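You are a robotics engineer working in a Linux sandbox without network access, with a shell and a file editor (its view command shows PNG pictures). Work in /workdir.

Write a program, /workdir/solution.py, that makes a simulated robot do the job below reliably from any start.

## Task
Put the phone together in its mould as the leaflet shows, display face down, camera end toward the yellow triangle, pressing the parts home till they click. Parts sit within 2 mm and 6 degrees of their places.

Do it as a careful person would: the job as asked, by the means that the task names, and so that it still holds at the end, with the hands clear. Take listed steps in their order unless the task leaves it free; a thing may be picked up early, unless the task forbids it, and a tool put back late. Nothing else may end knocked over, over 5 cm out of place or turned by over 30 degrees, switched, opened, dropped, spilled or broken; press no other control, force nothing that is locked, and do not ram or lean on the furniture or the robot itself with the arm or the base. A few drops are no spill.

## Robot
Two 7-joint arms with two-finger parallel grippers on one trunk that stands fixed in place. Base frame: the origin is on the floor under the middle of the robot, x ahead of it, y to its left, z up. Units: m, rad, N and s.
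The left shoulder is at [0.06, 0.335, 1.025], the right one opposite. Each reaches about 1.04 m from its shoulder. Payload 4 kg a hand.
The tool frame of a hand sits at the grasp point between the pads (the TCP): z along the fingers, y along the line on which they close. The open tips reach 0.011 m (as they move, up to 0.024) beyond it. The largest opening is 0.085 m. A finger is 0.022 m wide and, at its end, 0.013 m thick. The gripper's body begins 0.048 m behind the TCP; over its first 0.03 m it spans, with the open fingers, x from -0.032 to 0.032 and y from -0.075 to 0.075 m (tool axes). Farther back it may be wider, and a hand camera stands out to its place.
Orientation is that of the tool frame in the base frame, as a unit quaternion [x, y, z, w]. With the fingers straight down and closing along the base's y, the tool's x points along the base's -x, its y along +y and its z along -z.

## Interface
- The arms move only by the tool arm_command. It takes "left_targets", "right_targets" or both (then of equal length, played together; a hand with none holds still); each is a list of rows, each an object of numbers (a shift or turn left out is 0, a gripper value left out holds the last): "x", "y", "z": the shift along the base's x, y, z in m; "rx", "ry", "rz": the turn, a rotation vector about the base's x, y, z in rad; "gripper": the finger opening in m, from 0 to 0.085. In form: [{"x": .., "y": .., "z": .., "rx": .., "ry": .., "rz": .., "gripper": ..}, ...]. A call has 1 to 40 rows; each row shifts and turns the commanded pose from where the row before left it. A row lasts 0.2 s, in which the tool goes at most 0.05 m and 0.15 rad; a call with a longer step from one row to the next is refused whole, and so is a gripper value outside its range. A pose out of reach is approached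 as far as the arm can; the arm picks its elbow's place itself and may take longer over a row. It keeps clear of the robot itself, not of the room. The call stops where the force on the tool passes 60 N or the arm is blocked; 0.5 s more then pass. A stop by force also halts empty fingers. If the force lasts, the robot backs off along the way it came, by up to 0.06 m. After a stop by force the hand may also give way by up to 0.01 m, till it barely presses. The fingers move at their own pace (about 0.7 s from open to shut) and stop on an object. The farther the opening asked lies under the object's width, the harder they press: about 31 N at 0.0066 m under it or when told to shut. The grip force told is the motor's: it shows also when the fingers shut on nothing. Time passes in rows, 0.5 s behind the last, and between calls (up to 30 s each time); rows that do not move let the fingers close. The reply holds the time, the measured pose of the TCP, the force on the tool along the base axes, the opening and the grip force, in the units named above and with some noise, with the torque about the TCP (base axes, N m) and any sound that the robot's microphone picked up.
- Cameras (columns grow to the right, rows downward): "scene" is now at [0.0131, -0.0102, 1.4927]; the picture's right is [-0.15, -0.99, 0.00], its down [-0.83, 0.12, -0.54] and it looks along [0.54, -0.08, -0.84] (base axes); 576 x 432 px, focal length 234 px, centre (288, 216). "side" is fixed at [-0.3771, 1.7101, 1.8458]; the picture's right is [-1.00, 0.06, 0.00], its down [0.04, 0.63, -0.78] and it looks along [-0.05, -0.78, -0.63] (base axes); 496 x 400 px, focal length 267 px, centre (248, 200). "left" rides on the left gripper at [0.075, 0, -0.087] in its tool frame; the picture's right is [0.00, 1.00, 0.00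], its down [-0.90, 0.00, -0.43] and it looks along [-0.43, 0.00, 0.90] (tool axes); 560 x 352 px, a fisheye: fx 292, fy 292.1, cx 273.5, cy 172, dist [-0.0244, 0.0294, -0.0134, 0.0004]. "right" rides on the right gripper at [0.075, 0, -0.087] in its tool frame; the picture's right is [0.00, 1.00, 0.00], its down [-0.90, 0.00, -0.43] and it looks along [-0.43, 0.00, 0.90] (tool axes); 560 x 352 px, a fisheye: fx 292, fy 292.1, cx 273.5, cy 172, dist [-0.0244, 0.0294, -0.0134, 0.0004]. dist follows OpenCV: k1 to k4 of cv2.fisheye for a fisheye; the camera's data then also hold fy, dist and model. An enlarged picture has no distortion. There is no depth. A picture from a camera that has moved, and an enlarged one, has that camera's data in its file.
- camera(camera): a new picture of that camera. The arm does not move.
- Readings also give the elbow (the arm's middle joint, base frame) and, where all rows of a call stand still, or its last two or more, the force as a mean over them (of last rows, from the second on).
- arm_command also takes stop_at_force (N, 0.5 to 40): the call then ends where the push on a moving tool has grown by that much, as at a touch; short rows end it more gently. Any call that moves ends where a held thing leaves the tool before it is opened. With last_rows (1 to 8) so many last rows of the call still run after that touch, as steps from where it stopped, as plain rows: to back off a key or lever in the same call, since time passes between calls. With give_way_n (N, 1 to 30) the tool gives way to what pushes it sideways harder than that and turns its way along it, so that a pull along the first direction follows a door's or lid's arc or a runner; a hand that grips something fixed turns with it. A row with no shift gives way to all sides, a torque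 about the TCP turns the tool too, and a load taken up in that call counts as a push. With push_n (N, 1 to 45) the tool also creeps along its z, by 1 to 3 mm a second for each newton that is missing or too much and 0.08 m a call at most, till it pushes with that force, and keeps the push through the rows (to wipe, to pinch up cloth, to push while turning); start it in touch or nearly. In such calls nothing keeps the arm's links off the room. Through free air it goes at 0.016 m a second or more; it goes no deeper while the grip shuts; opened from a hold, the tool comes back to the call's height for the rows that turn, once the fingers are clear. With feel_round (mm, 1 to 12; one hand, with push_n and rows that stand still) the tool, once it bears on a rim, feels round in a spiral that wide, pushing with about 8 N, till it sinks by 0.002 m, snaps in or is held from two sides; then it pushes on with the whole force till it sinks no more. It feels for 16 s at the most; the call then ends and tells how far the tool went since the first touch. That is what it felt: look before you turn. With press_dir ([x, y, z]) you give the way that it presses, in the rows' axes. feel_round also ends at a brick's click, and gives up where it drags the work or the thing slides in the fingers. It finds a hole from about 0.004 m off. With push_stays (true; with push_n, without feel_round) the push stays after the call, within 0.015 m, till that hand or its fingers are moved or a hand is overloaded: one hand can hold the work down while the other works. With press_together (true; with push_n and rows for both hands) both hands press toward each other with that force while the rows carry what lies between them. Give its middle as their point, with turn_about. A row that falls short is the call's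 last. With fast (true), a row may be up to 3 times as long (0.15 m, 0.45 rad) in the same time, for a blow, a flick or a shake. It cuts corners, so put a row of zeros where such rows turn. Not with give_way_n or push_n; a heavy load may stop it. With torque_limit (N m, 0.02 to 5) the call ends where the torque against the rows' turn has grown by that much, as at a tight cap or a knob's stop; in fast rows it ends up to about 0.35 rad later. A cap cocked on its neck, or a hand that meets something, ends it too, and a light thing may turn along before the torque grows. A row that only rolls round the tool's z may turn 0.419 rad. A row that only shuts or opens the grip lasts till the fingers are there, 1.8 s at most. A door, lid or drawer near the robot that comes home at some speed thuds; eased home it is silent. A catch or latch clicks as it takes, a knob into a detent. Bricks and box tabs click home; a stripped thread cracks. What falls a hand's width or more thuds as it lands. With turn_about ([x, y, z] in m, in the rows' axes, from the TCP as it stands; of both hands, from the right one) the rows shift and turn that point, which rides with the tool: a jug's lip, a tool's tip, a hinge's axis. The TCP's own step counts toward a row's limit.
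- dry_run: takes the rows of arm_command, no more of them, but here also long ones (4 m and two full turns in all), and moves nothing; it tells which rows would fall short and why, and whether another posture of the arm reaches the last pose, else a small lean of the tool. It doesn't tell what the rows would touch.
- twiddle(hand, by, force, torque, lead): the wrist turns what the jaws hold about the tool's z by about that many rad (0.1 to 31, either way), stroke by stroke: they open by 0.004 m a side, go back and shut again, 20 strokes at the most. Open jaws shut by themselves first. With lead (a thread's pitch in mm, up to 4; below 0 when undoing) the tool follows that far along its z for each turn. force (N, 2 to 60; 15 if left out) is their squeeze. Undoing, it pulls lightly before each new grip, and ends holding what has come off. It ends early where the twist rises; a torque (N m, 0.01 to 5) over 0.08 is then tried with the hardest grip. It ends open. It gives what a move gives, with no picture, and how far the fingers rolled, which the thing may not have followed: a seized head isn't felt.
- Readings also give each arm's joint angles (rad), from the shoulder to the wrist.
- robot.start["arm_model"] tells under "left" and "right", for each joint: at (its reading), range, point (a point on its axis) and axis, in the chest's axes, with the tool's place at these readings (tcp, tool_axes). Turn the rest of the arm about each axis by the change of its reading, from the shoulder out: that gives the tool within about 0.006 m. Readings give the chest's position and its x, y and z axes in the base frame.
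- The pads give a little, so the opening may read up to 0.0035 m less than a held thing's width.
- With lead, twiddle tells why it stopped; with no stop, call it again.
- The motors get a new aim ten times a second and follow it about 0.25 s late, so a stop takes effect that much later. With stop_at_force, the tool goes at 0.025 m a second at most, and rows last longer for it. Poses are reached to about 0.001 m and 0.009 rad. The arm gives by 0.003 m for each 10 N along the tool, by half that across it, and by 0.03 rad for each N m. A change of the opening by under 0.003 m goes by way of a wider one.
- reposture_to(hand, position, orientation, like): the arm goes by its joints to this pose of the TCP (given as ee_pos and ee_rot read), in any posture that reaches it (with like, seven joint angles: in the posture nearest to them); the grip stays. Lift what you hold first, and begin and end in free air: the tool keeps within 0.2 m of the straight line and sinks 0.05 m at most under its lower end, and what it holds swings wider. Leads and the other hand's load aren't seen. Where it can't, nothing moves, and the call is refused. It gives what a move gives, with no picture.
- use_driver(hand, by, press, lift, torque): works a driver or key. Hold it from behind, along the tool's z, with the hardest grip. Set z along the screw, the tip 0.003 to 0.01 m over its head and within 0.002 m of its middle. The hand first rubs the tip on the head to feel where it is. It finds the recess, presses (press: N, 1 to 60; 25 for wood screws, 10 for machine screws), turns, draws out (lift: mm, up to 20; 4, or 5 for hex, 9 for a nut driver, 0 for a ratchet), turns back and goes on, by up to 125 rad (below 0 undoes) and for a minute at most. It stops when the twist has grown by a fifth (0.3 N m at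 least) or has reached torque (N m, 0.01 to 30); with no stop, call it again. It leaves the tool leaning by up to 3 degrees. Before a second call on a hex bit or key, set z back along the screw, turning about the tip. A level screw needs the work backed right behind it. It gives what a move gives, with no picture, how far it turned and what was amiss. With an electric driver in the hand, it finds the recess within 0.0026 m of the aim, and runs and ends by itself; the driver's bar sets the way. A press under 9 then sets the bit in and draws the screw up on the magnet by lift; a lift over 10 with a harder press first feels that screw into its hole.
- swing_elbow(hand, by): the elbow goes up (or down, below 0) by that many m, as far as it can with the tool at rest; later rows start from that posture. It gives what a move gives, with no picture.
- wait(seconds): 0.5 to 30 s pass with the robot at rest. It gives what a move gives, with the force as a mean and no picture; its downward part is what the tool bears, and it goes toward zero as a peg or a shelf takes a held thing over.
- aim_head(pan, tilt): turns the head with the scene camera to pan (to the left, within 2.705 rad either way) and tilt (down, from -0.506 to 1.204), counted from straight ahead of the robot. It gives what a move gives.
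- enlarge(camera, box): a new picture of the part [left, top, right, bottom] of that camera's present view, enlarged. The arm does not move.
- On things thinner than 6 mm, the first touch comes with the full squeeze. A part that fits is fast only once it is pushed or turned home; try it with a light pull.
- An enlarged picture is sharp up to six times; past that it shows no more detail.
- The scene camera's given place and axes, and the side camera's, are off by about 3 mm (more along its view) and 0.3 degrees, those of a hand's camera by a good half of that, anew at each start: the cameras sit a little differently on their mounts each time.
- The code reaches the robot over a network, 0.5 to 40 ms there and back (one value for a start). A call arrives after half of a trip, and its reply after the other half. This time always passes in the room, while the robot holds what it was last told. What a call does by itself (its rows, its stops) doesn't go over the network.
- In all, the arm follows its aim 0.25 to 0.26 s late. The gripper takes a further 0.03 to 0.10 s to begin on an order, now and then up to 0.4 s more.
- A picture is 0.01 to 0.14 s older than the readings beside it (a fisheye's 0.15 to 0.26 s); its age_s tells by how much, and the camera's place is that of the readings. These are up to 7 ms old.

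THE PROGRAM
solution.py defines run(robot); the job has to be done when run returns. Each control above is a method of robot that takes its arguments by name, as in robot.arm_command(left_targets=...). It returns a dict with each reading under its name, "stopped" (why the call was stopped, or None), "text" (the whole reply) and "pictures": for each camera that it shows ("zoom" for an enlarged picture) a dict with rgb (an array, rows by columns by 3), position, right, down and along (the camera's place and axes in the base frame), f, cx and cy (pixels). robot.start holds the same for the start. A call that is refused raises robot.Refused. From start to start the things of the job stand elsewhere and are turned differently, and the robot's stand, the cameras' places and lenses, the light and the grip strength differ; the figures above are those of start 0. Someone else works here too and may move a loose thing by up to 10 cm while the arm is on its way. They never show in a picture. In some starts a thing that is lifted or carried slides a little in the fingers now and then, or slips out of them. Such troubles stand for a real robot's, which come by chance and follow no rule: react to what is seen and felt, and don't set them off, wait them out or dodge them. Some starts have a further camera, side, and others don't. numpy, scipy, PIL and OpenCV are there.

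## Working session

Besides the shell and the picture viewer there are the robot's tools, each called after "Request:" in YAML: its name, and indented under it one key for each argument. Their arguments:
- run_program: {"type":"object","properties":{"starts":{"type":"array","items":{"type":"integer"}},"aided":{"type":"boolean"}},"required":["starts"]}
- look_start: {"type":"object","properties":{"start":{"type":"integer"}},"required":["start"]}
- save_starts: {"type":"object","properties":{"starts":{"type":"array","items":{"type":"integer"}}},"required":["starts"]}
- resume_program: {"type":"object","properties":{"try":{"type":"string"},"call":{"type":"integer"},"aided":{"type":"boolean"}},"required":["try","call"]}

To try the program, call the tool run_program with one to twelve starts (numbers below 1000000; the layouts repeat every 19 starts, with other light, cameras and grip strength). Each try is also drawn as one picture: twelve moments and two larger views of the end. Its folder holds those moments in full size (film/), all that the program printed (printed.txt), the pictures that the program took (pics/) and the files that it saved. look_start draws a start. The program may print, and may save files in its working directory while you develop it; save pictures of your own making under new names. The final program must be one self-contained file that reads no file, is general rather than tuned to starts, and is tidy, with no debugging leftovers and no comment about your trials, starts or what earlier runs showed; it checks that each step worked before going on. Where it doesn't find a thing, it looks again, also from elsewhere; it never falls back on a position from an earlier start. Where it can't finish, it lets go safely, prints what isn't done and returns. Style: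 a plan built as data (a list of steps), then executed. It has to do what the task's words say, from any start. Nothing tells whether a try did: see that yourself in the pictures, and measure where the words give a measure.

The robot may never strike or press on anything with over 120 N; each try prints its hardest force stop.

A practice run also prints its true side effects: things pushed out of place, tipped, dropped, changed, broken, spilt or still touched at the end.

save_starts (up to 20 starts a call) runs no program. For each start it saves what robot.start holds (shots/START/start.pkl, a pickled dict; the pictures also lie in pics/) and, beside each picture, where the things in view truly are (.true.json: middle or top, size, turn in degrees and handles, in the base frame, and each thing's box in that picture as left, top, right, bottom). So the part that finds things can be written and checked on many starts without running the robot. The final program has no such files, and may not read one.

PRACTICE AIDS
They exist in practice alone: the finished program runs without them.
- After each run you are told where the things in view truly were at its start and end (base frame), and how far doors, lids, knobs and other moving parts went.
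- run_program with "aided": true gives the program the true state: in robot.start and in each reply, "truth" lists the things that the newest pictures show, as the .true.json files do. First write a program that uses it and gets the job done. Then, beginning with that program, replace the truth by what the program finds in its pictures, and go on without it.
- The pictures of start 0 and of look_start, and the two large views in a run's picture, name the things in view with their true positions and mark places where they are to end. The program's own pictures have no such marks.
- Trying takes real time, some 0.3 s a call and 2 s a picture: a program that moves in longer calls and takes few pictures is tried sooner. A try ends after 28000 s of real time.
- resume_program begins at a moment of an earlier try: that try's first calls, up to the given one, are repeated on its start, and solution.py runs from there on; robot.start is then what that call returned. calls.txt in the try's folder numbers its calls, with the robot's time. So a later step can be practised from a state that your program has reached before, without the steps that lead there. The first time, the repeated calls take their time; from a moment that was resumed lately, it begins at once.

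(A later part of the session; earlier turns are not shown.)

```bash
cd /workdir && sed -n 272,620p src/d_job.py
```

```text
        """The mould with what is built so far, counted from a place in it."""
        return [p for name in self.built if name != without
                for p in moved(SHAPES[name], pose(*np.subtract(SEATS[name], origin)))]

    def waiting(self, step):
        """The other parts that still lie on their stands, with their poses in the mould's frame."""
        return {name: home for name, home in self.homes.items() if name != step.part and name not in self.built}

    def clutter(self, step):
        """All that stands on the bench but this part, in the mould's frame."""
        return (TABLE + self.mats + self.scene()
                + [p for name, home in self.homes.items() for p in moved(stand_of(SHAPES[name]), home)]
                + [p for name, home in self.waiting(step).items() for p in moved(SHAPES[name], home)])

    def home_of(self, step):
        """Where a part is set down: on its stand or, if it has fallen over, where its mat has most room."""
        if not step.roll:
            return self.mould @ self.homes[step.part]
        mat = np.float32(max(self.mats, key=lambda p: -self.hand.side * p.outline[0, 0]).outline)
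        things = [np.float32(p.outline) for p in self.clutter(step) if p.high > MAT_TOP]
        half = bounds(step.shape)[-1, 1]

        def room(spot):
            wrist = carry(self.mould, (spot[0], spot[1] - 260, 100))
            cramped = np.linalg.norm(wrist - self.hand.shoulder) < 310
            far = not self.hand.reaches(upright(self.mould @ pose(*spot, 40), 0))
            ends = [(spot[0], spot[1] + along) for along in (-half, 0, half)]
            inside = min(cv2.pointPolygonTest(mat, end, True) for end in ends)
            beside = -max(cv2.pointPolygonTest(thing, end, True) for thing in things for end in ends)
            return min(inside, beside) - 100 * (cramped or far)

        spots = itertools.product(*(np.arange(low, high, 8.0) for low, high in zip(mat.min(0), mat.max(0))))
        return self.mould @ pose(*max(spots, key=room), MAT_TOP)

    def seat_of(self, step):
        """Where a part belongs, given how the part that takes it lies."""
        return self.mould @ self.play[step.host] @ pose(*step.seat)

    def fingers_at(self, place, z, opening, *frames, flips=(0, np.pi)):
        """The tool's pose at a place on a part. It leans or turns round as it must to reach the part at all frames."""
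        turn = self.hand.side * np.pi / 2 * (place.along == "y")
        corner = pose(y=np.sign(place.lean) * PAD_WIDTH / 2)
        for flip, lean in itertools.product(flips, [place.lean] if place.lean else LEANS):
            leaning = pose(place.x, place.y, z, turn) @ rigid(turn=(lean, 0, 0)) @ corner
            grasp = upright(leaning @ pose(yaw=flip), opening)
            if all(self.hand.reaches(frame @ grasp) for frame in frames):
                return frames[0] @ grasp
        raise Trouble("the arm does not reach there")

    def beside(self, tool, frame, side):
        """A second viewpoint on a part: on that side of the first, unless the other is easier to reach."""
        sides = [tool @ pose(-45, 55 * sign, -20) for sign in (side, -side)]
        if not self.hand.reaches(sides[0]):
            sides.sort(key=lambda other: np.linalg.norm(other[:3, 3] - self.hand.shoulder))
        return self.hand.reachable(sides[0], frame[:3, 3])

    # finding the mould

    def prepare(self):
        for hand in self.hands:
            hand.unwind()
        for guess in self.mould_guesses():
            try:
                overviews = []
                for hand in self.hands:
                    self.use(hand)
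                    guess = self.moulds[hand.name] = self.measure_mould(guess)
                    overviews += self.survey_board()
                return self.map_parts(overviews)
            except Trouble as trouble:
                print("mould:", trouble)
        raise Trouble("the mould was not found")

    def mould_guesses(self):
        shape = SHAPES["mould"]
        for pan in (0, 0.4, -0.4):
            self.robot.aim_head(pan=pan, tilt=0.94)
            rows, columns = self.robot.start["pictures"]["scene"]["rgb"].shape[:2]
            box = [int(size * share) for share in (0.34, 0.66) for size in (columns, rows)]
            picture = self.robot.enlarge(camera="scene", box=box)["pictures"]["zoom"]
            view = View(picture, camera_pose(picture))
            middle = view.camera[:3, 3] + view.camera[:3, 2] * (BENCH - view.camera[2, 3]) / view.camera[2, 2]
            for _, guess in candidates(view, shape, middle, 260, yaw_range(shape, -np.pi / 2, 0.7), WOOD, 2):
                yield guess

    def measure_mould(self, guess):
        """Touch the bed for its height, then fit the mould and the camera's seat on the hand to several views."""
        hand, shape, views, fits = self.hand, SHAPES["mould"], [], []
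        for quarters, lean, y, distance in MOULD_LOOKS:
            heading = yaw_of(guess) + quarters * hand.side * np.pi / 2
            hand.aim(carry(guess, (0, y, 0)), heading, lean, distance, guess[2, 3] + 30)
            views.append(hand.look(carry(guess, outline(-40, 40, -75, 95) @ np.eye(2, 3))))
            if not fits:
                guess = self.touch_bed(locate(views[0], shape, guess, 30, 0.12, WOOD)[1])
            fits.append(locate(views[-1], shape, guess, 15, 0.06, WOOD)[1])
            guess = fits[0].pose
        corners, mount = bounds(shape) * 0.6, MOUNT

        def apply(numbers):
            return shaken(mount, numbers[:6], 150), shaken(guess, (*numbers[6:8], 0, 0, 0, numbers[8]), 70)

        def seen_at(numbers):
            seat, mould = apply(numbers)
            return [inverse(view.tool @ seat) @ mould for view in views]

        def misses(numbers):
            gaps = [(view.pixels(carry(seen, corners)) - view.project(corners, fit.pose)).ravel() * fit.support
                    for view, fit, seen in zip(views, fits, seen_at(numbers))]
            return np.concatenate(gaps + [numbers[:6]])

        mount, guess = apply(least_squares(misses, np.zeros(9), loss="soft_l1", f_scale=2).x)
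        for reaches in ((2, 1.5, 1), (1, 0.7, 0.5, 0.4)):
            for view in views:
                view.camera = view.tool @ mount
            numbers, support = align(views, [visible_edges(view, shape, guess) for view in views], seen_at,
                                     (1.5, 1.5, 1.5, 0.6, 0.6, 0.6, 5, 5, 5), reaches)
            mount, guess = apply(numbers)
        if support < 0.55:
            raise Trouble("its edges do not fit the pictures")
        hand.mount = mount
        return guess

    def touch_bed(self, fit):
        if fit.support < 0.35:
            raise Trouble("it is not where it seemed to be")
        hand = self.hand
        hand.travel(upright(raised(fit.pose, 20), 0), fit.pose[2, 3] + 30, 0)
        if hand.feel(upright(raised(fit.pose, -12), 0), 1, 3):
            raise Trouble("its bed was not felt")
        heights = []
        for force in (4, 6, 8):
            hand.bear(force, 3, 1.1)
            hand.rest()
            heights.append(hand.tips[2] + GIVE * hand.push)
        return raised(fit.pose, np.mean(heights) - fit.pose[2, 3])

    # finding a part

    def survey(self, points, turn=0):
        """Overviews of the bench round these points."""
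        overviews = []
        for point in points:
            self.hand.aim(point, yaw_of(self.mould) + turn * self.hand.side, 0.45, 270, self.level + 40)
            overviews.append((self.hand, point, self.hand.look(point + outline(-105, 105, -105, 105) @ np.eye(2, 3))))
        return overviews

    def beside_mould(self, *places):
        """Points on the hand's own side of the mould."""
        return [carry(self.mould, (-out * self.hand.side, y, STAND)) for out, y in places]

    def survey_board(self):
        return self.survey(self.beside_mould((145, -45), (145, 85)))

    def map_parts(self, overviews):
        """Note where each part waits, and from that where the mats lie."""
        for step in PLAN:
            found = [(*locate(guess.view, step.shape, guess.pose, 4, 0.1), guess.hand)
                     for guess in likeliest([step], overviews, 110, yaw_of(self.mould), 0.25, [MAT], 2)]
            for _, fit, hand in sorted(found, key=merit):
                self.homes[step.part] = inverse(self.moulds[hand.name]) @ fit.pose
        for hand in self.hands:
            homes = {name: home for name, home in self.homes.items() if home[0, 3] * hand.side < 0}
            self.mats += mat_of(homes) if homes else []

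    def guesses(self, step):
        """Where and how a part may lie: first as it was, then ever farther away."""
        yaw, tumbles = yaw_of(self.mould), list(step.tumbles())
        if self.last_seen is None and step.part in self.homes:
            hand = self.hands[int(self.homes[step.part][0, 3] > 0)]
            yield Guess(1, step, hand, None, self.moulds[hand.name] @ self.homes[step.part], MAT)
        for turn in (0, 1.3) if self.last_seen is not None else ():
            near = self.survey([np.append(self.last_seen[:2, 3], self.mould[2, 3] + STAND)], turn)
            yield from likeliest([self.lying], near, 45, yaw_of(self.last_seen), 0.5, GROUNDS, 2)
            yield from likeliest([step], near, 110, yaw, np.pi, GROUNDS, 2)
            yield from likeliest(tumbles, near, 70, yaw, np.pi, GROUNDS, 2)
        for hand in sorted(self.hands, key=lambda other: other is not self.hand):
            self.use(hand)
            around = self.survey_board() + self.survey(self.beside_mould((0, 0), (60, 150), (60, -120), (270, 20)))
            yield from likeliest([step], around, 110, yaw, np.pi, GROUNDS, 3)
            yield from likeliest(tumbles, around, 110, yaw, np.pi, GROUNDS[:2], 2)

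    def sight(self, step, guess, ground):
        """Look at a part from the side and from above. Gives the views, the level pose that they show and their gap."""
        hand, shape, grip = self.hand, step.shape, step.grip._replace(lean=0)
        views, frames, opening = [], [], grip.width + 12
        level = max(self.level, guess[2, 3] + 26)
        turns = (0, np.pi) if step.symmetry == 1 and self.last_seen is not None else (0,)
        for aside in (True, False):
            away = yaw_of(guess) - yaw_of(self.mould) - 0.9 * hand.side
            above = self.fingers_at(grip, level - guess[2, 3], opening, guess @ pose(yaw=wrap(away, np.pi) - away))
            inward = 1 if carry(inverse(above), self.mould[:3, 3])[1] > 0 else -1
            hand.travel(self.beside(above, guess, inward) if aside else above, level, opening)
            views.append(hand.look(carry(guess, bounds(shape, 14))))
            located = [locate(views[-1], shape, guess @ pose(yaw=turn), 18, 0.15, ground) for turn in turns]
            score, fit = max(located, key=merit)
            if score < 0.35:
                raise Trouble("it is not where it was seen")
            guess = fit.pose
            frames.append(guess)
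        return views, *triangulate(views, frames, shape)

    def inspect(self, step, guess, ground):
        """Measure how a part lies."""
        shape = step.shape
        views, frame, gap = self.sight(step, guess, ground)
        if 4 < abs(frame[2, 3] - guess[2, 3]) < 30 and gap < 6:
            views, frame, gap = self.sight(step, frame, ground)
        if gap > 6 or not -22 < frame[2, 3] - self.mould[2, 3] < 25:
            raise Trouble("the views of it do not agree")
        check_identity(step, views[-1], frame, ground)
        fit = refine(views, shape, frame, (2, 2, 2, 0, 0, 2))
        if fit.support < 0.62 or self.last_seen is not None:
            shift, leans = np.clip(radius_of(shape) / 5, 3, 7), np.minimum(0.8, 20 / bounds(shape)[-1, 1::-1])
            frame = hunt(views, shape, frame, (shift, shift, shift + 2, *leans, 0.35))
            fit = better(fit, refine(views, shape, frame, (1, 1, 1, 1, 1, bool(step.symmetry))), 0.05)
        if fit.support < (0.33 if is_glossy(shape) else 0.5):
            raise Trouble("its edges do not fit the pictures")
        lies, things = inverse(self.mould) @ fit.pose, self.clutter(step)
        rise = max(highest([thing for thing in things if thing.high < lies[2, 3] + p.low + 2.4],
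                           carry(lies, at_height(p.outline, 0))) - p.low for p in shape) - lies[2, 3]
        if rise < -2.4:
            rise = min(np.subtract(LEVELS, lies[2, 3]), key=abs)
        if abs(rise) < 2.4 and tilt_of(fit.pose) * radius_of(shape) < 1:
            ray = carry(fit.pose, (0, 0, height_of(shape))) - views[1].camera[:3, 3]
            fit = refine(views[1:], shape, pose(*ray * rise / ray[2]) @ levelled(fit.pose), (2, 2, 0, 0, 0, 2))
        return self.oriented(step, fit.pose)

    def oriented(self, step, frame):
        """Of the poses in which a part looks the same, take the one most in line with the kit."""
        grain = self.grains.setdefault(self.hand.name, yaw_of(frame))
        turn = yaw_of(frame) - grain
        return frame @ pose(yaw=(wrap(turn, 2 * np.pi / step.symmetry) if step.symmetry else 0) - turn)

    def find(self, step):
        """Look for a part till it is found. Notes on which side it lies and gives its pose."""
        for guess in self.guesses(step):
            self.use(guess.hand)
            try:
                self.last_seen = self.inspect(guess.step, self.oriented(guess.step, guess.pose), guess.ground)
                self.lying = guess.step
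                return self.last_seen
            except Trouble as trouble:
                print(f"{step.part}: {trouble}")
                self.last_seen = guess.pose if self.last_seen is None else self.last_seen
        raise Trouble(f"the {step.part} was not found")

    # moving a part

    def ways(self, step, frame):
        """The ways to take a part where it lies, best first. The tips go down till they just press on what is there."""
        shape, local = step.shape, inverse(self.mould)
        flanks, ways = carry(frame, flanks_of(shape)), []
        area = carry(local @ frame, bounds(shape, 40))
        home = self.home_of(step)
        at_home = np.linalg.norm((frame - home)[:3, 3]) < 2.5 and tilt_of(frame) < 0.05 and not step.roll
        things = TABLE if at_home else [p for p in self.clutter(step) if highest([p], area) > -np.inf]
        choices = [(step.grip, frame @ pose(yaw=turn)) for turn in (0, np.pi)[:1 + (step.roll == np.pi)]]
        choices += [(grip, frame) for grip in SPARE_GRIPS.get(step.part, []) if not step.roll]
        choices += [(grip, basis) for basis in (frame, levelled(frame))[:1 + (tilt_of(frame) > 0.05)]
                    for grip in other_grips(carry(inverse(basis), flanks))]
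        for grip, basis in choices:
            usual = grip is step.grip
            later = home if not usual else frame if step.roll else self.seat_of(step)
            try:
                tool = self.fingers_at(grip, grip.tip, grip.width, basis, later @ inverse(frame) @ basis,
                                       flips=(0,) if usual and step.roll else (0, np.pi))
            except Trouble:
                continue
            opening = grip.width + grip.gap + 3 * (at_home and usual)
            rise = max(headroom(things, local @ tool, grip.width, opening) - 0.5, 0)
            bite = bite_of(flanks, raised(tool, rise), grip)
            worth = (min(bite, 3) - 3 * (bite < BITE) + (1.2 if usual else -1.5 * abs(grip.lean))
                     - sum(likeness(tool, other) for other in self.failed) - 0.015 * np.hypot(grip.x, grip.y))
            ways.append(Way(worth, bite, grip, raised(tool, max(rise - 0.8, 0)), opening))
        if not ways:
            raise Trouble("the arm does not reach it")
        return sorted(ways, key=lambda way: -way.worth)

    def shove_to(self, step, lies, goal, heading, relief):
        """How the shut fingers push a part from one pose to another in the mould's frame, or None if they cannot."""
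        flanks = flanks_of(step.shape)
        for aside in (0, -7, 7) if bounds(step.shape)[-1, :2].min() > 15 else (0,):
            line, rears, tops = pose(*lies[:2, 3], 0, heading) @ pose(y=aside), [], []
            for x, y, z in (carry(inverse(line) @ frame, flanks).T for frame in (lies, goal)):
                rears.append(x[abs(y) < PAD_WIDTH / 2].min())
                tops.append(z[(abs(y) < PAD_WIDTH / 2) & (x < rears[-1] + 1.6)].max())
            for depth in (PAD_DEPTH, BODY_DEPTH):
                path = [line @ pose(x - depth) for x in np.linspace(rears[0] - 2.5, rears[1], 12)]
                floors = [relief.under_fingers(place) for place in path]
                tips = max(max(floors) + 0.8, min(tops) - 3.5)
                grazing = min(tops) - tips < 1.5
                if (max(tops) - tips < BODY_BACK or depth == BODY_DEPTH) and (
                        not grazing or np.ptp(floors) < 1 and min(tops) > tips - 0.5):
                    ends = [self.mould @ raised(place, tips) for place in (path[0], path[-1])]
                    with suppress(Trouble):
                        start = self.fingers_at(Press("x", 0, 0), 0, 0, *ends)
                        return Shove(0, start, (ends[1] - ends[0])[:3, 3], grazing, self.mould @ goal)
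        return None

    def shoves(self, step, frame):
        """The ways to push a part over the bench, each worth as much as the best grip at its end."""
        lies, relief = inverse(self.mould) @ frame, Relief(self.clutter(step))
        for heading in np.append(np.arange(12) * np.pi / 6, yaw_of(lies) + np.arange(4) * np.pi / 2):
            if abs(wrap(heading - yaw_of(lies), np.pi / 2)) * radius_of(step.shape) > 15:
                continue
            for k, goal in enumerate(itertools.islice(relief.pushed(step.shape, lies, heading), 25)):
                shove = self.shove_to(step, lies, goal, heading, relief) if k in (3, 5, 8, 12, 16, 20, 24) else None
                if shove:
                    with suppress(Trouble):
                        tried = sum(likeness(shove.start, other) for other in self.failed)
                        yield shove._replace(worth=self.ways(step, shove.goal)[0].worth - 0.02 * k - tried)

    def make_room(self, step, frame, worth):
        """Push a part to where a grip of more worth can take it. Gives whether there is such a place."""
        hand, shove = self.hand, max(self.shoves(step, frame), key=lambda shove: shove.worth, default=None)
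        if shove is None or shove.worth < worth + 0.5:
            return False
        self.failed.append(shove.start)
        hand.travel(raised(shove.start, 8), self.level, 0)
        hand.grip(0)
        hand.settle(raised(shove.start, 8), 0.7, 0.03)
        hand.feel(shove.start, 3, 2)
        if hand.miss(shove.start)[0][2] < -2:
            raise Trouble("the fingers met something on the way down")
        if shove.grazing:
            hand.slide(shove.shift)
        else:
            hand.settle(shove.start, 0.7, 0.03)
            hand.feel(pose(*shove.shift) @ shove.start, 3, 6)
        self.last_seen = shove.goal
        hand.move(pose(*-1.5 * shove.shift / np.linalg.norm(shove.shift)) @ raised(hand.tool, 12), stride=3)
        return True

    def pick(self, step, frame, way):
        """Take a part and lift it."""
        hand, grip, target = self.hand, way.grip, way.tool
        self.failed.append(target)
        over = raised(target, way.bite + 2.5)
        hand.travel(over, max(self.level, frame[2, 3] + 20), way.opening)
        if np.abs(hand.miss(over)[0][:2]).max() > 0.9:
            hand.settle(over, 0.7, 0.03)
        hand.feel(raised(target, 1), 4)
        for attempt in range(3):
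            if hand.settle(target, 0.4, 0.012) > max(way.bite - 1.3, 1.5):
                raise Trouble("the fingers met something on the way down")
            before = hand.tool
            hand.grip(grip.width - SQUEEZE)
            if abs(hand.tool[2, 3] - before[2, 3]) < 0.45 or hand.push > 2.5 or attempt == 2:
                break
```

```bash
cd /workdir && cat tmp/t27.py && cat tmp/e17.py && cat tmp/sub.py && cat src/dev.py
```

```text
exec(open('/workdir/tmp/lv.py').read())
class R: pass
r=R(); r.start=pickle.load(open('/workdir/shots/0/start.pkl','rb'))
def work(run,k):
    w=Work(r); s=state(run,1); w.moulds,w.homes,w.mats=s['moulds'],s['homes'],[Prism(*p) for p in s['mats']]
    w.play.update({n:np.eye(4) for n in SEATS}); w.built=['mould']+[p.part for p in PLAN[:k]]; w.hand=w.hands[int(w.homes[PLAN[k].part][0,3]>0)]; return w
def drop(rel,shape,T):
    u=patch(*bounds(shape)[-1,:2])
    for _ in range(3):
        P=carry(T,u); g=rel.under(P); dx,dy,z=linprog((0,0,1),-at_height(P[:,:2]-T[:2,3],1),-g,bounds=((-1,1),(-1,1),(None,None))).x
        T=rigid((*T[:2,3],z),np.arctan((dy,-dx,0)))@pose(yaw=yaw_of(T))
    return T
def tell(w,st,T,verbose=True):
    t=time.time(); W=w.ways(st,w.mould@T)[0]; s=f'{T[:3,3].round()} {np.degrees(turn_of(T)).round()} way {W.worth:.1f} b{W.bite:.1f}'
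    if W.worth>=0.3:
        if verbose: print(s,W.grip.along,np.array(W.grip[1:]))
        return 0
    S=sorted(w.shoves(st,w.mould@T),key=lambda s:-s.worth)
    if S:
        g=w.ways(st,S[0].goal)[0]; G=inverse(w.mould)@S[0].goal
        s+=f' | n{len(S)} {S[0].worth:.1f} shift {(inverse(w.mould)[:3,:3]@S[0].shift).round()[:2]} tipz {carry(inverse(w.mould)@S[0].start,(0,0,tip_reach(0)))[2]:.1f} graze {int(S[0].grazing)} -> {G[:3,3].round()} tilt {np.degrees(tilt_of(G)):.0f} {g.grip.along} y{g.grip.y:.0f} b{g.bite:.1f} t{np.pi-tilt_of(g.tool):.2f}'
    ok=bool(S) and S[0].worth>0
    if verbose or not ok: print(s,f'{time.time()-t:.0f}s','' if ok else 'BAD',flush=True)
    return 1 if ok else 2
if len(sys.argv)==1:
    w=work('051_start35',1)
    for p,d in (((-62.59,-18.76,-2.93),(-0.48,-18.52,-2.53)),((-66,-18.05,-9.96),(-0.12,-4.5,-2.25))): tell(w,PLAN[1],rigid(p,np.radians(d)))
else:
  rng=np.random.default_rng(1)
  for k in map(int,sys.argv[2:]):
    st=PLAN[k]; res=[]
    for run in ('051_start35','051_start36','051_start37','051_start31'):
        w=work(run,k); rel=Relief(w.clutter(st)); home=w.homes[st.part]
        for _ in range(int(sys.argv[1])):
            u=rng.random(); p=home[:2,3]*(1-u)+np.array(st.seat[:2])*u+rng.normal(0,5,2)
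            res.append(tell(w,st,drop(rel,st.shape,pose(*p,0,yaw_of(home)*(1-u)+rng.normal(0,0.06))),False))
    print('==',st.part,np.bincount(res,minlength=3),flush=True)

class Done(Exception): pass
def _run(robot):
    w = Work(robot); w.prepare(); S = {s.part: s for s in PLAN}; w.play.update({n: np.eye(4) for n in SEATS})
    truth = lambda name: [(carry(inverse(w.mould), np.multiply(e['centre'], 1000)).round(), e['yaw'], e['tilt']) for e in DEV['truth'] or [] if name in e['name']]
    k = int(abs(w.mould[0, 3] - 505) > 20 or abs(w.mould[1, 3] + 15) > 20)
    cases = CASES[k]
    for s in PLAN[:BUILD[k]]: w.install(s)
    guesses, find = Work.guesses, Work.find
    for name, x, y, z, yaw, roll in cases:
        step = S[name]; w.last_seen = None; DEV['step'] = name; Work.guesses, Work.find = guesses, find; print('== sabotage', name)
        try:
            frame = w.find(step); h = w.hand; width = 2 * bounds(SHAPES[name])[-1, 0]
            if not roll:
                w.pick(step, frame, w.ways(step, frame)[0]); t = w.mould @ pose(x, y, z, yaw) @ inverse(w.held)
                h.travel(t, w.level, stride=25); h.grip(h.opening + 4); w.held = None; h.move(raised(h.tool, 10), stride=3)
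            else:
                t = upright(frame @ pose(z=2) @ rigid(turn=(0.78, 0, 0)) @ pose(z=-4), width)
                h.move(raised(t, 25), width + 6); h.feel(raised(t, 1), 4); h.settle(t, 0.5, 0.02); h.grip(width - SQUEEZE)
                h.move(raised(h.tool, 4), stride=2); h.move(raised(h.tool, 45), stride=8)
                t = upright(w.mould @ pose(x, y, z, np.pi + yaw) @ rigid(turn=(0.78 - roll, 0, 0)), width)
                mid = upright(w.mould @ pose(x, y, 55, np.pi + yaw), width)
                h.move(mid); h.move(raised(t, 25)); h.feel(t, 4, 3); h.grip(width + 6); h.move(raised(h.tool, 35), stride=8); h.move(mid); h.unwind()
        except Trouble as e: print('T', name, e); w.held = None; w.let_go(); continue
        first = [w.mould @ pose(x, y, 20)]; c0 = DEV['calls']; story = []
        def g(self, step):
            if first: self.last_seen = first.pop()
            return guesses(self, step)
        def f(self, step):
            try:
                r = find(self, step); story.append(f'{np.degrees(self.lying.roll):.0f}'); return r
            finally: story.append(f'({truth(name)[0][2] if truth(name) else "?"})'); print('  SEEN', truth(name))
        def lay(self, step): self.put_back(step); raise Done()
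        Work.guesses, Work.find, Work.lay = g, f, lay
        try: w.install(step)
        except Done: print('R', name, 'OK', DEV['calls'] - c0, ' '.join(story))
        except Trouble as e: print('R', name, 'FAILED', e, DEV['calls'] - c0, ' '.join(story))
    w.hand.park()
TAIL = 30; TRIES = 6
def sub(path, a, b, n=1):
    s=open(path).read(); assert s.count(a)>=1, a; assert n==0 or s.count(a)==n, (s.count(a), a); open(path,'w').write(s.replace(a,b))
def cut(path, a, b, new=''):
    s=open(path).read(); i=s.index(a); j=s.index(b,i) if b else len(s); open(path,'w').write(s[:i]+new+s[j:])
A,B,C,D,DEV=['/workdir/src/'+n+'.py' for n in ('a_models','b_vision','c_arm','d_job','dev')]


# ================= development hooks =================
import pickle, time, os, traceback
np.set_printoptions(precision=2, suppress=True, linewidth=200)
TAIL = 14
DEV = dict(n=0, calls=0, step='', views=[], work=None, truth=None, curve=[])
def _overlay(v, shape, frame, around=(), size=420):
    im = np.ascontiguousarray(v.rgb[:, :, ::-1]).copy(); e = visible_edges(v, shape, frame, around)
    im[v.hidden > 0] = im[v.hidden > 0] * 0.8 + (0, 0, 30)
    k = size / im.shape[0]; im = cv2.resize(im, None, fx=k, fy=k, interpolation=cv2.INTER_AREA)
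    if len(e.points):
        seen = inverse(v.camera) @ frame; px, n = edge_pixels(v, e, seen); f, nn, tr = match_edges(v, e, seen, 0.4)
        for p, q, n_, t, cc in zip(px, f, nn, tr, e.contrast):
            ok = abs((p - q) @ n_) < 0.3 and t > 0.15; u = (p + 0.5) * k - 0.5
            cv2.circle(im, (int(u[0] * 16), int(u[1] * 16)), 8, ((0, 255, 0) if cc.any() else (255, 255, 0)) if ok else (0, 0, 255), -1, cv2.LINE_AA, 4)
    return np.ascontiguousarray(im[::-1, ::-1][:size, :size])
_vinit = View.__init__
def _v(self, picture, camera, tool=None):
    _vinit(self, picture, camera, tool); self.rgb = picture['rgb']; self.call = DEV['calls']
    DEV['views'].append(dict(call=self.call, step=DEV['step'], f=self.f, cx=picture['cx'], cy=picture['cy'], camera=camera, tool=tool,
                             w=DEV['work'].hand.opening, hand=DEV['work'].hand.name, fits=[]))
    self.meta = DEV['views'][-1]; cv2.imwrite(f'v{self.call:04d}.png', self.rgb[:, :, ::-1])
View.__init__ = _v
_refine = refine
def refine(views, shape, frame, slack, around=()):
    fit = _refine(views, shape, frame, slack, around)
    name = next((n for n, s in SHAPES.items() if s is shape), 'tumbled'); who = traceback.extract_stack()[-2].name
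    views[-1].meta['fits'].append((who, name, frame, fit.pose, fit.support))
    im = _overlay(views[-1], shape, fit.pose, around); DEV['n'] += 1
    cv2.putText(im, f"{DEV['n']} c{views[-1].call} {who} {name} {fit.support:.2f}", (3, 14), 0, 0.5, (255, 255, 255), 1, cv2.LINE_AA)
    cv2.imwrite(f"ov{DEV['n']:03d}.jpg", im)
    w = DEV['work']; ref = w.moulds.get(w.hand.name, np.eye(4)); d = inverse(ref) @ fit.pose; m = inverse(frame) @ fit.pose
    print(f"    ov{DEV['n']} {who} {name} s={fit.support:.2f} at {d[:3,3]} deg {np.degrees(turn_of(d))} moved {m[:3,3]}")
    return fit
_locate = locate
def locate(*a, **k):
    r = _locate(*a, **k); print(f'      score {r[0]:.2f}'); return r
def _where(h):
    w = DEV['work']; ref = w.moulds.get(w.hand.name, np.eye(4))
    return f"tips {carry(inverse(ref), h.tips)} w={h.opening:.1f} gf={h.reading('finger_force')} F={h.reading('ft_force')}"
def _wrap(cls, name, after):
    f = getattr(cls, name)
    def g(self, *a, **k):
        c = DEV['calls']; r = f(self, *a, **k); print(f"  [{DEV['calls']}] {name}({DEV['calls']-c}):", after(self, r, *a, **k)); return r
    setattr(cls, name, g)
Hand._settle = Hand.settle
_wrap(Hand, 'settle', lambda s, r, t, *a, **k: f'{r:.1f} miss {s.miss(t)[0]} {np.round(s.miss(t)[1]*1000)} ' + _where(s))
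_wrap(Hand, 'bear', lambda s, r, *a, **k: f'clicks {s.clicks} ' + ' '.join(DEV['curve']) + (DEV['curve'].clear() or ' ') + _where(s))
_wrap(Hand, 'grip', lambda s, r, *a, **k: _where(s))
_wrap(Work, 'measure_mould', lambda s, r, *a: f'{r[:3,3]} {np.degrees(yaw_of(r)):.2f} mount {(inverse(MOUNT)@s.hand.mount)[:3,3]} {turn_of(inverse(MOUNT)@s.hand.mount)*1000}')
_wrap(Work, 'examine', lambda s, r, *a, **k: f'LIES {r[:3,3]} deg {np.degrees(turn_of(r))}')
_wrap(Work, 'press', lambda s, r, *a, **k: f'PROUD {r:.2f}')
_wrap(Work, 'centre', lambda s, r, *a, **k: 'CENTRED')
_wrap(Hand, 'drag', lambda s, r, *a, **k: _where(s))
_wrap(Work, 'drop_of', lambda s, r, *a: f'{r:.2f}')
_wrap(Work, 'ways', lambda s, r, *a: 'WAYS ' + ' | '.join(f'{w.worth:.1f} b{w.bite:.1f} {w.grip.along} {np.array(w.grip[1:])} tilt {np.pi-tilt_of(w.tool):.2f}' for w in r[:3]))
_wrap(Work, 'make_room', lambda s, r, *a: f'MAKE ROOM {r}')
_wrap(Hand, 'slide', lambda s, r, sh: f'{sh} ' + _where(s))
_wrap(Work, 'put_back', lambda s, r, *a: 'PUT BACK')
_wrap(Work, 'turn_over', lambda s, r, *a: 'TURNED OVER')
_wrap(Work, 'find', lambda s, r, *a: f'FOUND roll {s.lying.roll:.1f} spin {s.lying.spin:.1f} {(inverse(s.mould)@r)[:3,3]} {np.degrees(turn_of(inverse(s.mould)@r))}')
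_route = route
def route(a, b, *k):
    r = _route(a, b, *k); print('    route', a, r.tolist() and r.round(), b); return r
_lay = Work.lay
OFFSETS = {}
def _l(self, step):
    off = OFFSETS.pop(step.part, None)
    return _lay(self, step if off is None else step._replace(seat=tuple(np.add(step.seat, (*off, 0)))))
Work.lay = _l
_likeliest = likeliest
_cands = candidates
def candidates(*a, **k):
    r = _cands(*a, **k); DEV.setdefault('sc', []).extend((round(s, 2), tuple(int(v) for v in carry(inverse(DEV['work'].moulds.get(DEV['work'].hand.name, np.eye(4))), f[:3, 3])[:2])) for s, f in r); return r
def likeliest(*a, **k):
    DEV['sc'] = []; t = time.time(); r = _likeliest(*a, **k); print('    likeliest', sorted(DEV['sc'], reverse=True)[:5], f'{time.time()-t:.0f}s'); return r
_tri = triangulate
def triangulate(*a):
    r = _tri(*a); print(f"      tri z {r[0][2,3]-DEV['work'].mould[2,3]:.1f} gap {r[1]:.1f}"); return r
class Spy:
    def __init__(s, r): s._r = r; s.start = r.start; s.Refused = r.Refused
    def __getattr__(s, n):
        f = getattr(s._r, n)
        def g(**k):
            DEV['calls'] += 1; r = f(**k)
            if r.get('truth'): DEV['truth'] = r['truth']
            if n != 'enlarge' and DEV['work'] and hasattr(DEV['work'], 'moulds'):
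                h = DEV['work'].hand; old = h.readings; h.readings = r
                try: open('trace.txt', 'a').write(f"{DEV['calls']} {traceback.extract_stack()[-3].name} {h.name[0]} {_where(h)} hd {np.degrees(h.heading(h.tool)):.1f} q {h.reading('joint angles')}\n")
                except KeyError: pass
                h.readings = old
            extra = [t[:110] for t in r['text'].split('\n') if t and not t.startswith(('time_s', 'left', 'right', 'chest', 'head '))]
            if extra and n != 'enlarge': print(f"  [{DEV['calls']}] {n}", extra)
            if n == 'arm_command' and traceback.extract_stack()[-3].name in ('bear', 'rub'):
                h = DEV['work'].hand; h.readings = r; DEV['curve'].append(f"{h.tips[2]-DEV['work'].moulds.get(h.name, pose(z=757.85))[2,3]:.1f}/{h.push:.0f}")
            return r
        return g
_init = Work.__init__
def _i(self, robot):
    DEV['work'] = self; _init(self, robot)
Work.__init__ = _i
_install = Work.install
def _dump(w):
    return dict(calls=DEV['calls'], moulds=w.moulds, grains=w.grains, play=w.play, hand=w.hand.name, mounts=[h.mount for h in w.hands], homes=w.homes, mats=[tuple(p) for p in w.mats])
def _inst(self, step):
    k = PLAN.index(step)
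    if k < FIRST: self.built.append(step.part); self.play.setdefault(step.part, np.eye(4)); return
    if k > LAST: return
    DEV['step'] = step.part; t = time.time(); c = DEV['calls']
    print(f"== {k} {step.part} (call {DEV['calls']})"); pickle.dump(_dump(self), open(f'state{k}.pkl', 'wb'))
    try: return _install(self, step)
    finally:
        print('  TRUTH', [(t['name'], t['centre'], t['yaw'], t['tilt'], t['foot_top_z']) for t in DEV['truth'] or [] if step.part in t['name']])
        print(f"== done {step.part} calls {DEV['calls']-c} real {time.time()-t:.0f}s"); pickle.dump(DEV['views'], open('views.pkl', 'wb'))
        pickle.dump(_dump(self), open(f'state{k+1}.pkl', 'wb'))
Work.install = _inst
if RESUME:
    def _prep(self):
        s = pickle.load(open(RESUME + f'/state{FIRST}.pkl', 'rb')); by = {h.name: h for h in self.hands}
        self.moulds, self.grains, self.play, self.hand = s['moulds'], s['grains'], s['play'], by[s['hand']]; DEV['calls'] = s['calls']
        for h, m in zip(self.hands, s['mounts']): h.mount = m
        if 'homes' in s: self.homes, self.mats = s['homes'], [Prism(*p) for p in s['mats']]; return
        over = []
        for n, p, rgb, f, c, cam, tool, hid in s['overviews']:
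            v = View(dict(rgb=rgb, f=f, cx=c[0], cy=c[1]), cam, tool); v.hidden = hid; over.append((by[n], p, v))
        self.map_parts(over)
    Work.prepare = _prep
    _hinit = Hand.__init__
    def _hi(self, robot, name):
        if 'left' not in robot.start.get('pictures', {}) or 'right' not in robot.start['pictures']:
            robot.start['pictures'] = pickle.load(open('/workdir/shots/0/start.pkl', 'rb'))['pictures']
        _hinit(self, robot, name)
    Hand.__init__ = _hi
_run = run
def run(robot):
    import sys, io
    out = sys.stdout; sys.stdout = open('log.txt', 'w', buffering=1)
    try: _run(Spy(robot))
    except Exception: traceback.print_exc(file=sys.stdout)
    finally:
        sys.stdout.close(); sys.stdout = out; pickle.dump(DEV['views'], open('views.pkl', 'wb'))
        L = open('log.txt').read().split('\n')
        print('\n'.join([l[:150] for l in L if l and not l.startswith((' ', '=='))][-TAIL:] + [l for l in L if l.startswith('==')][-1:]))
```

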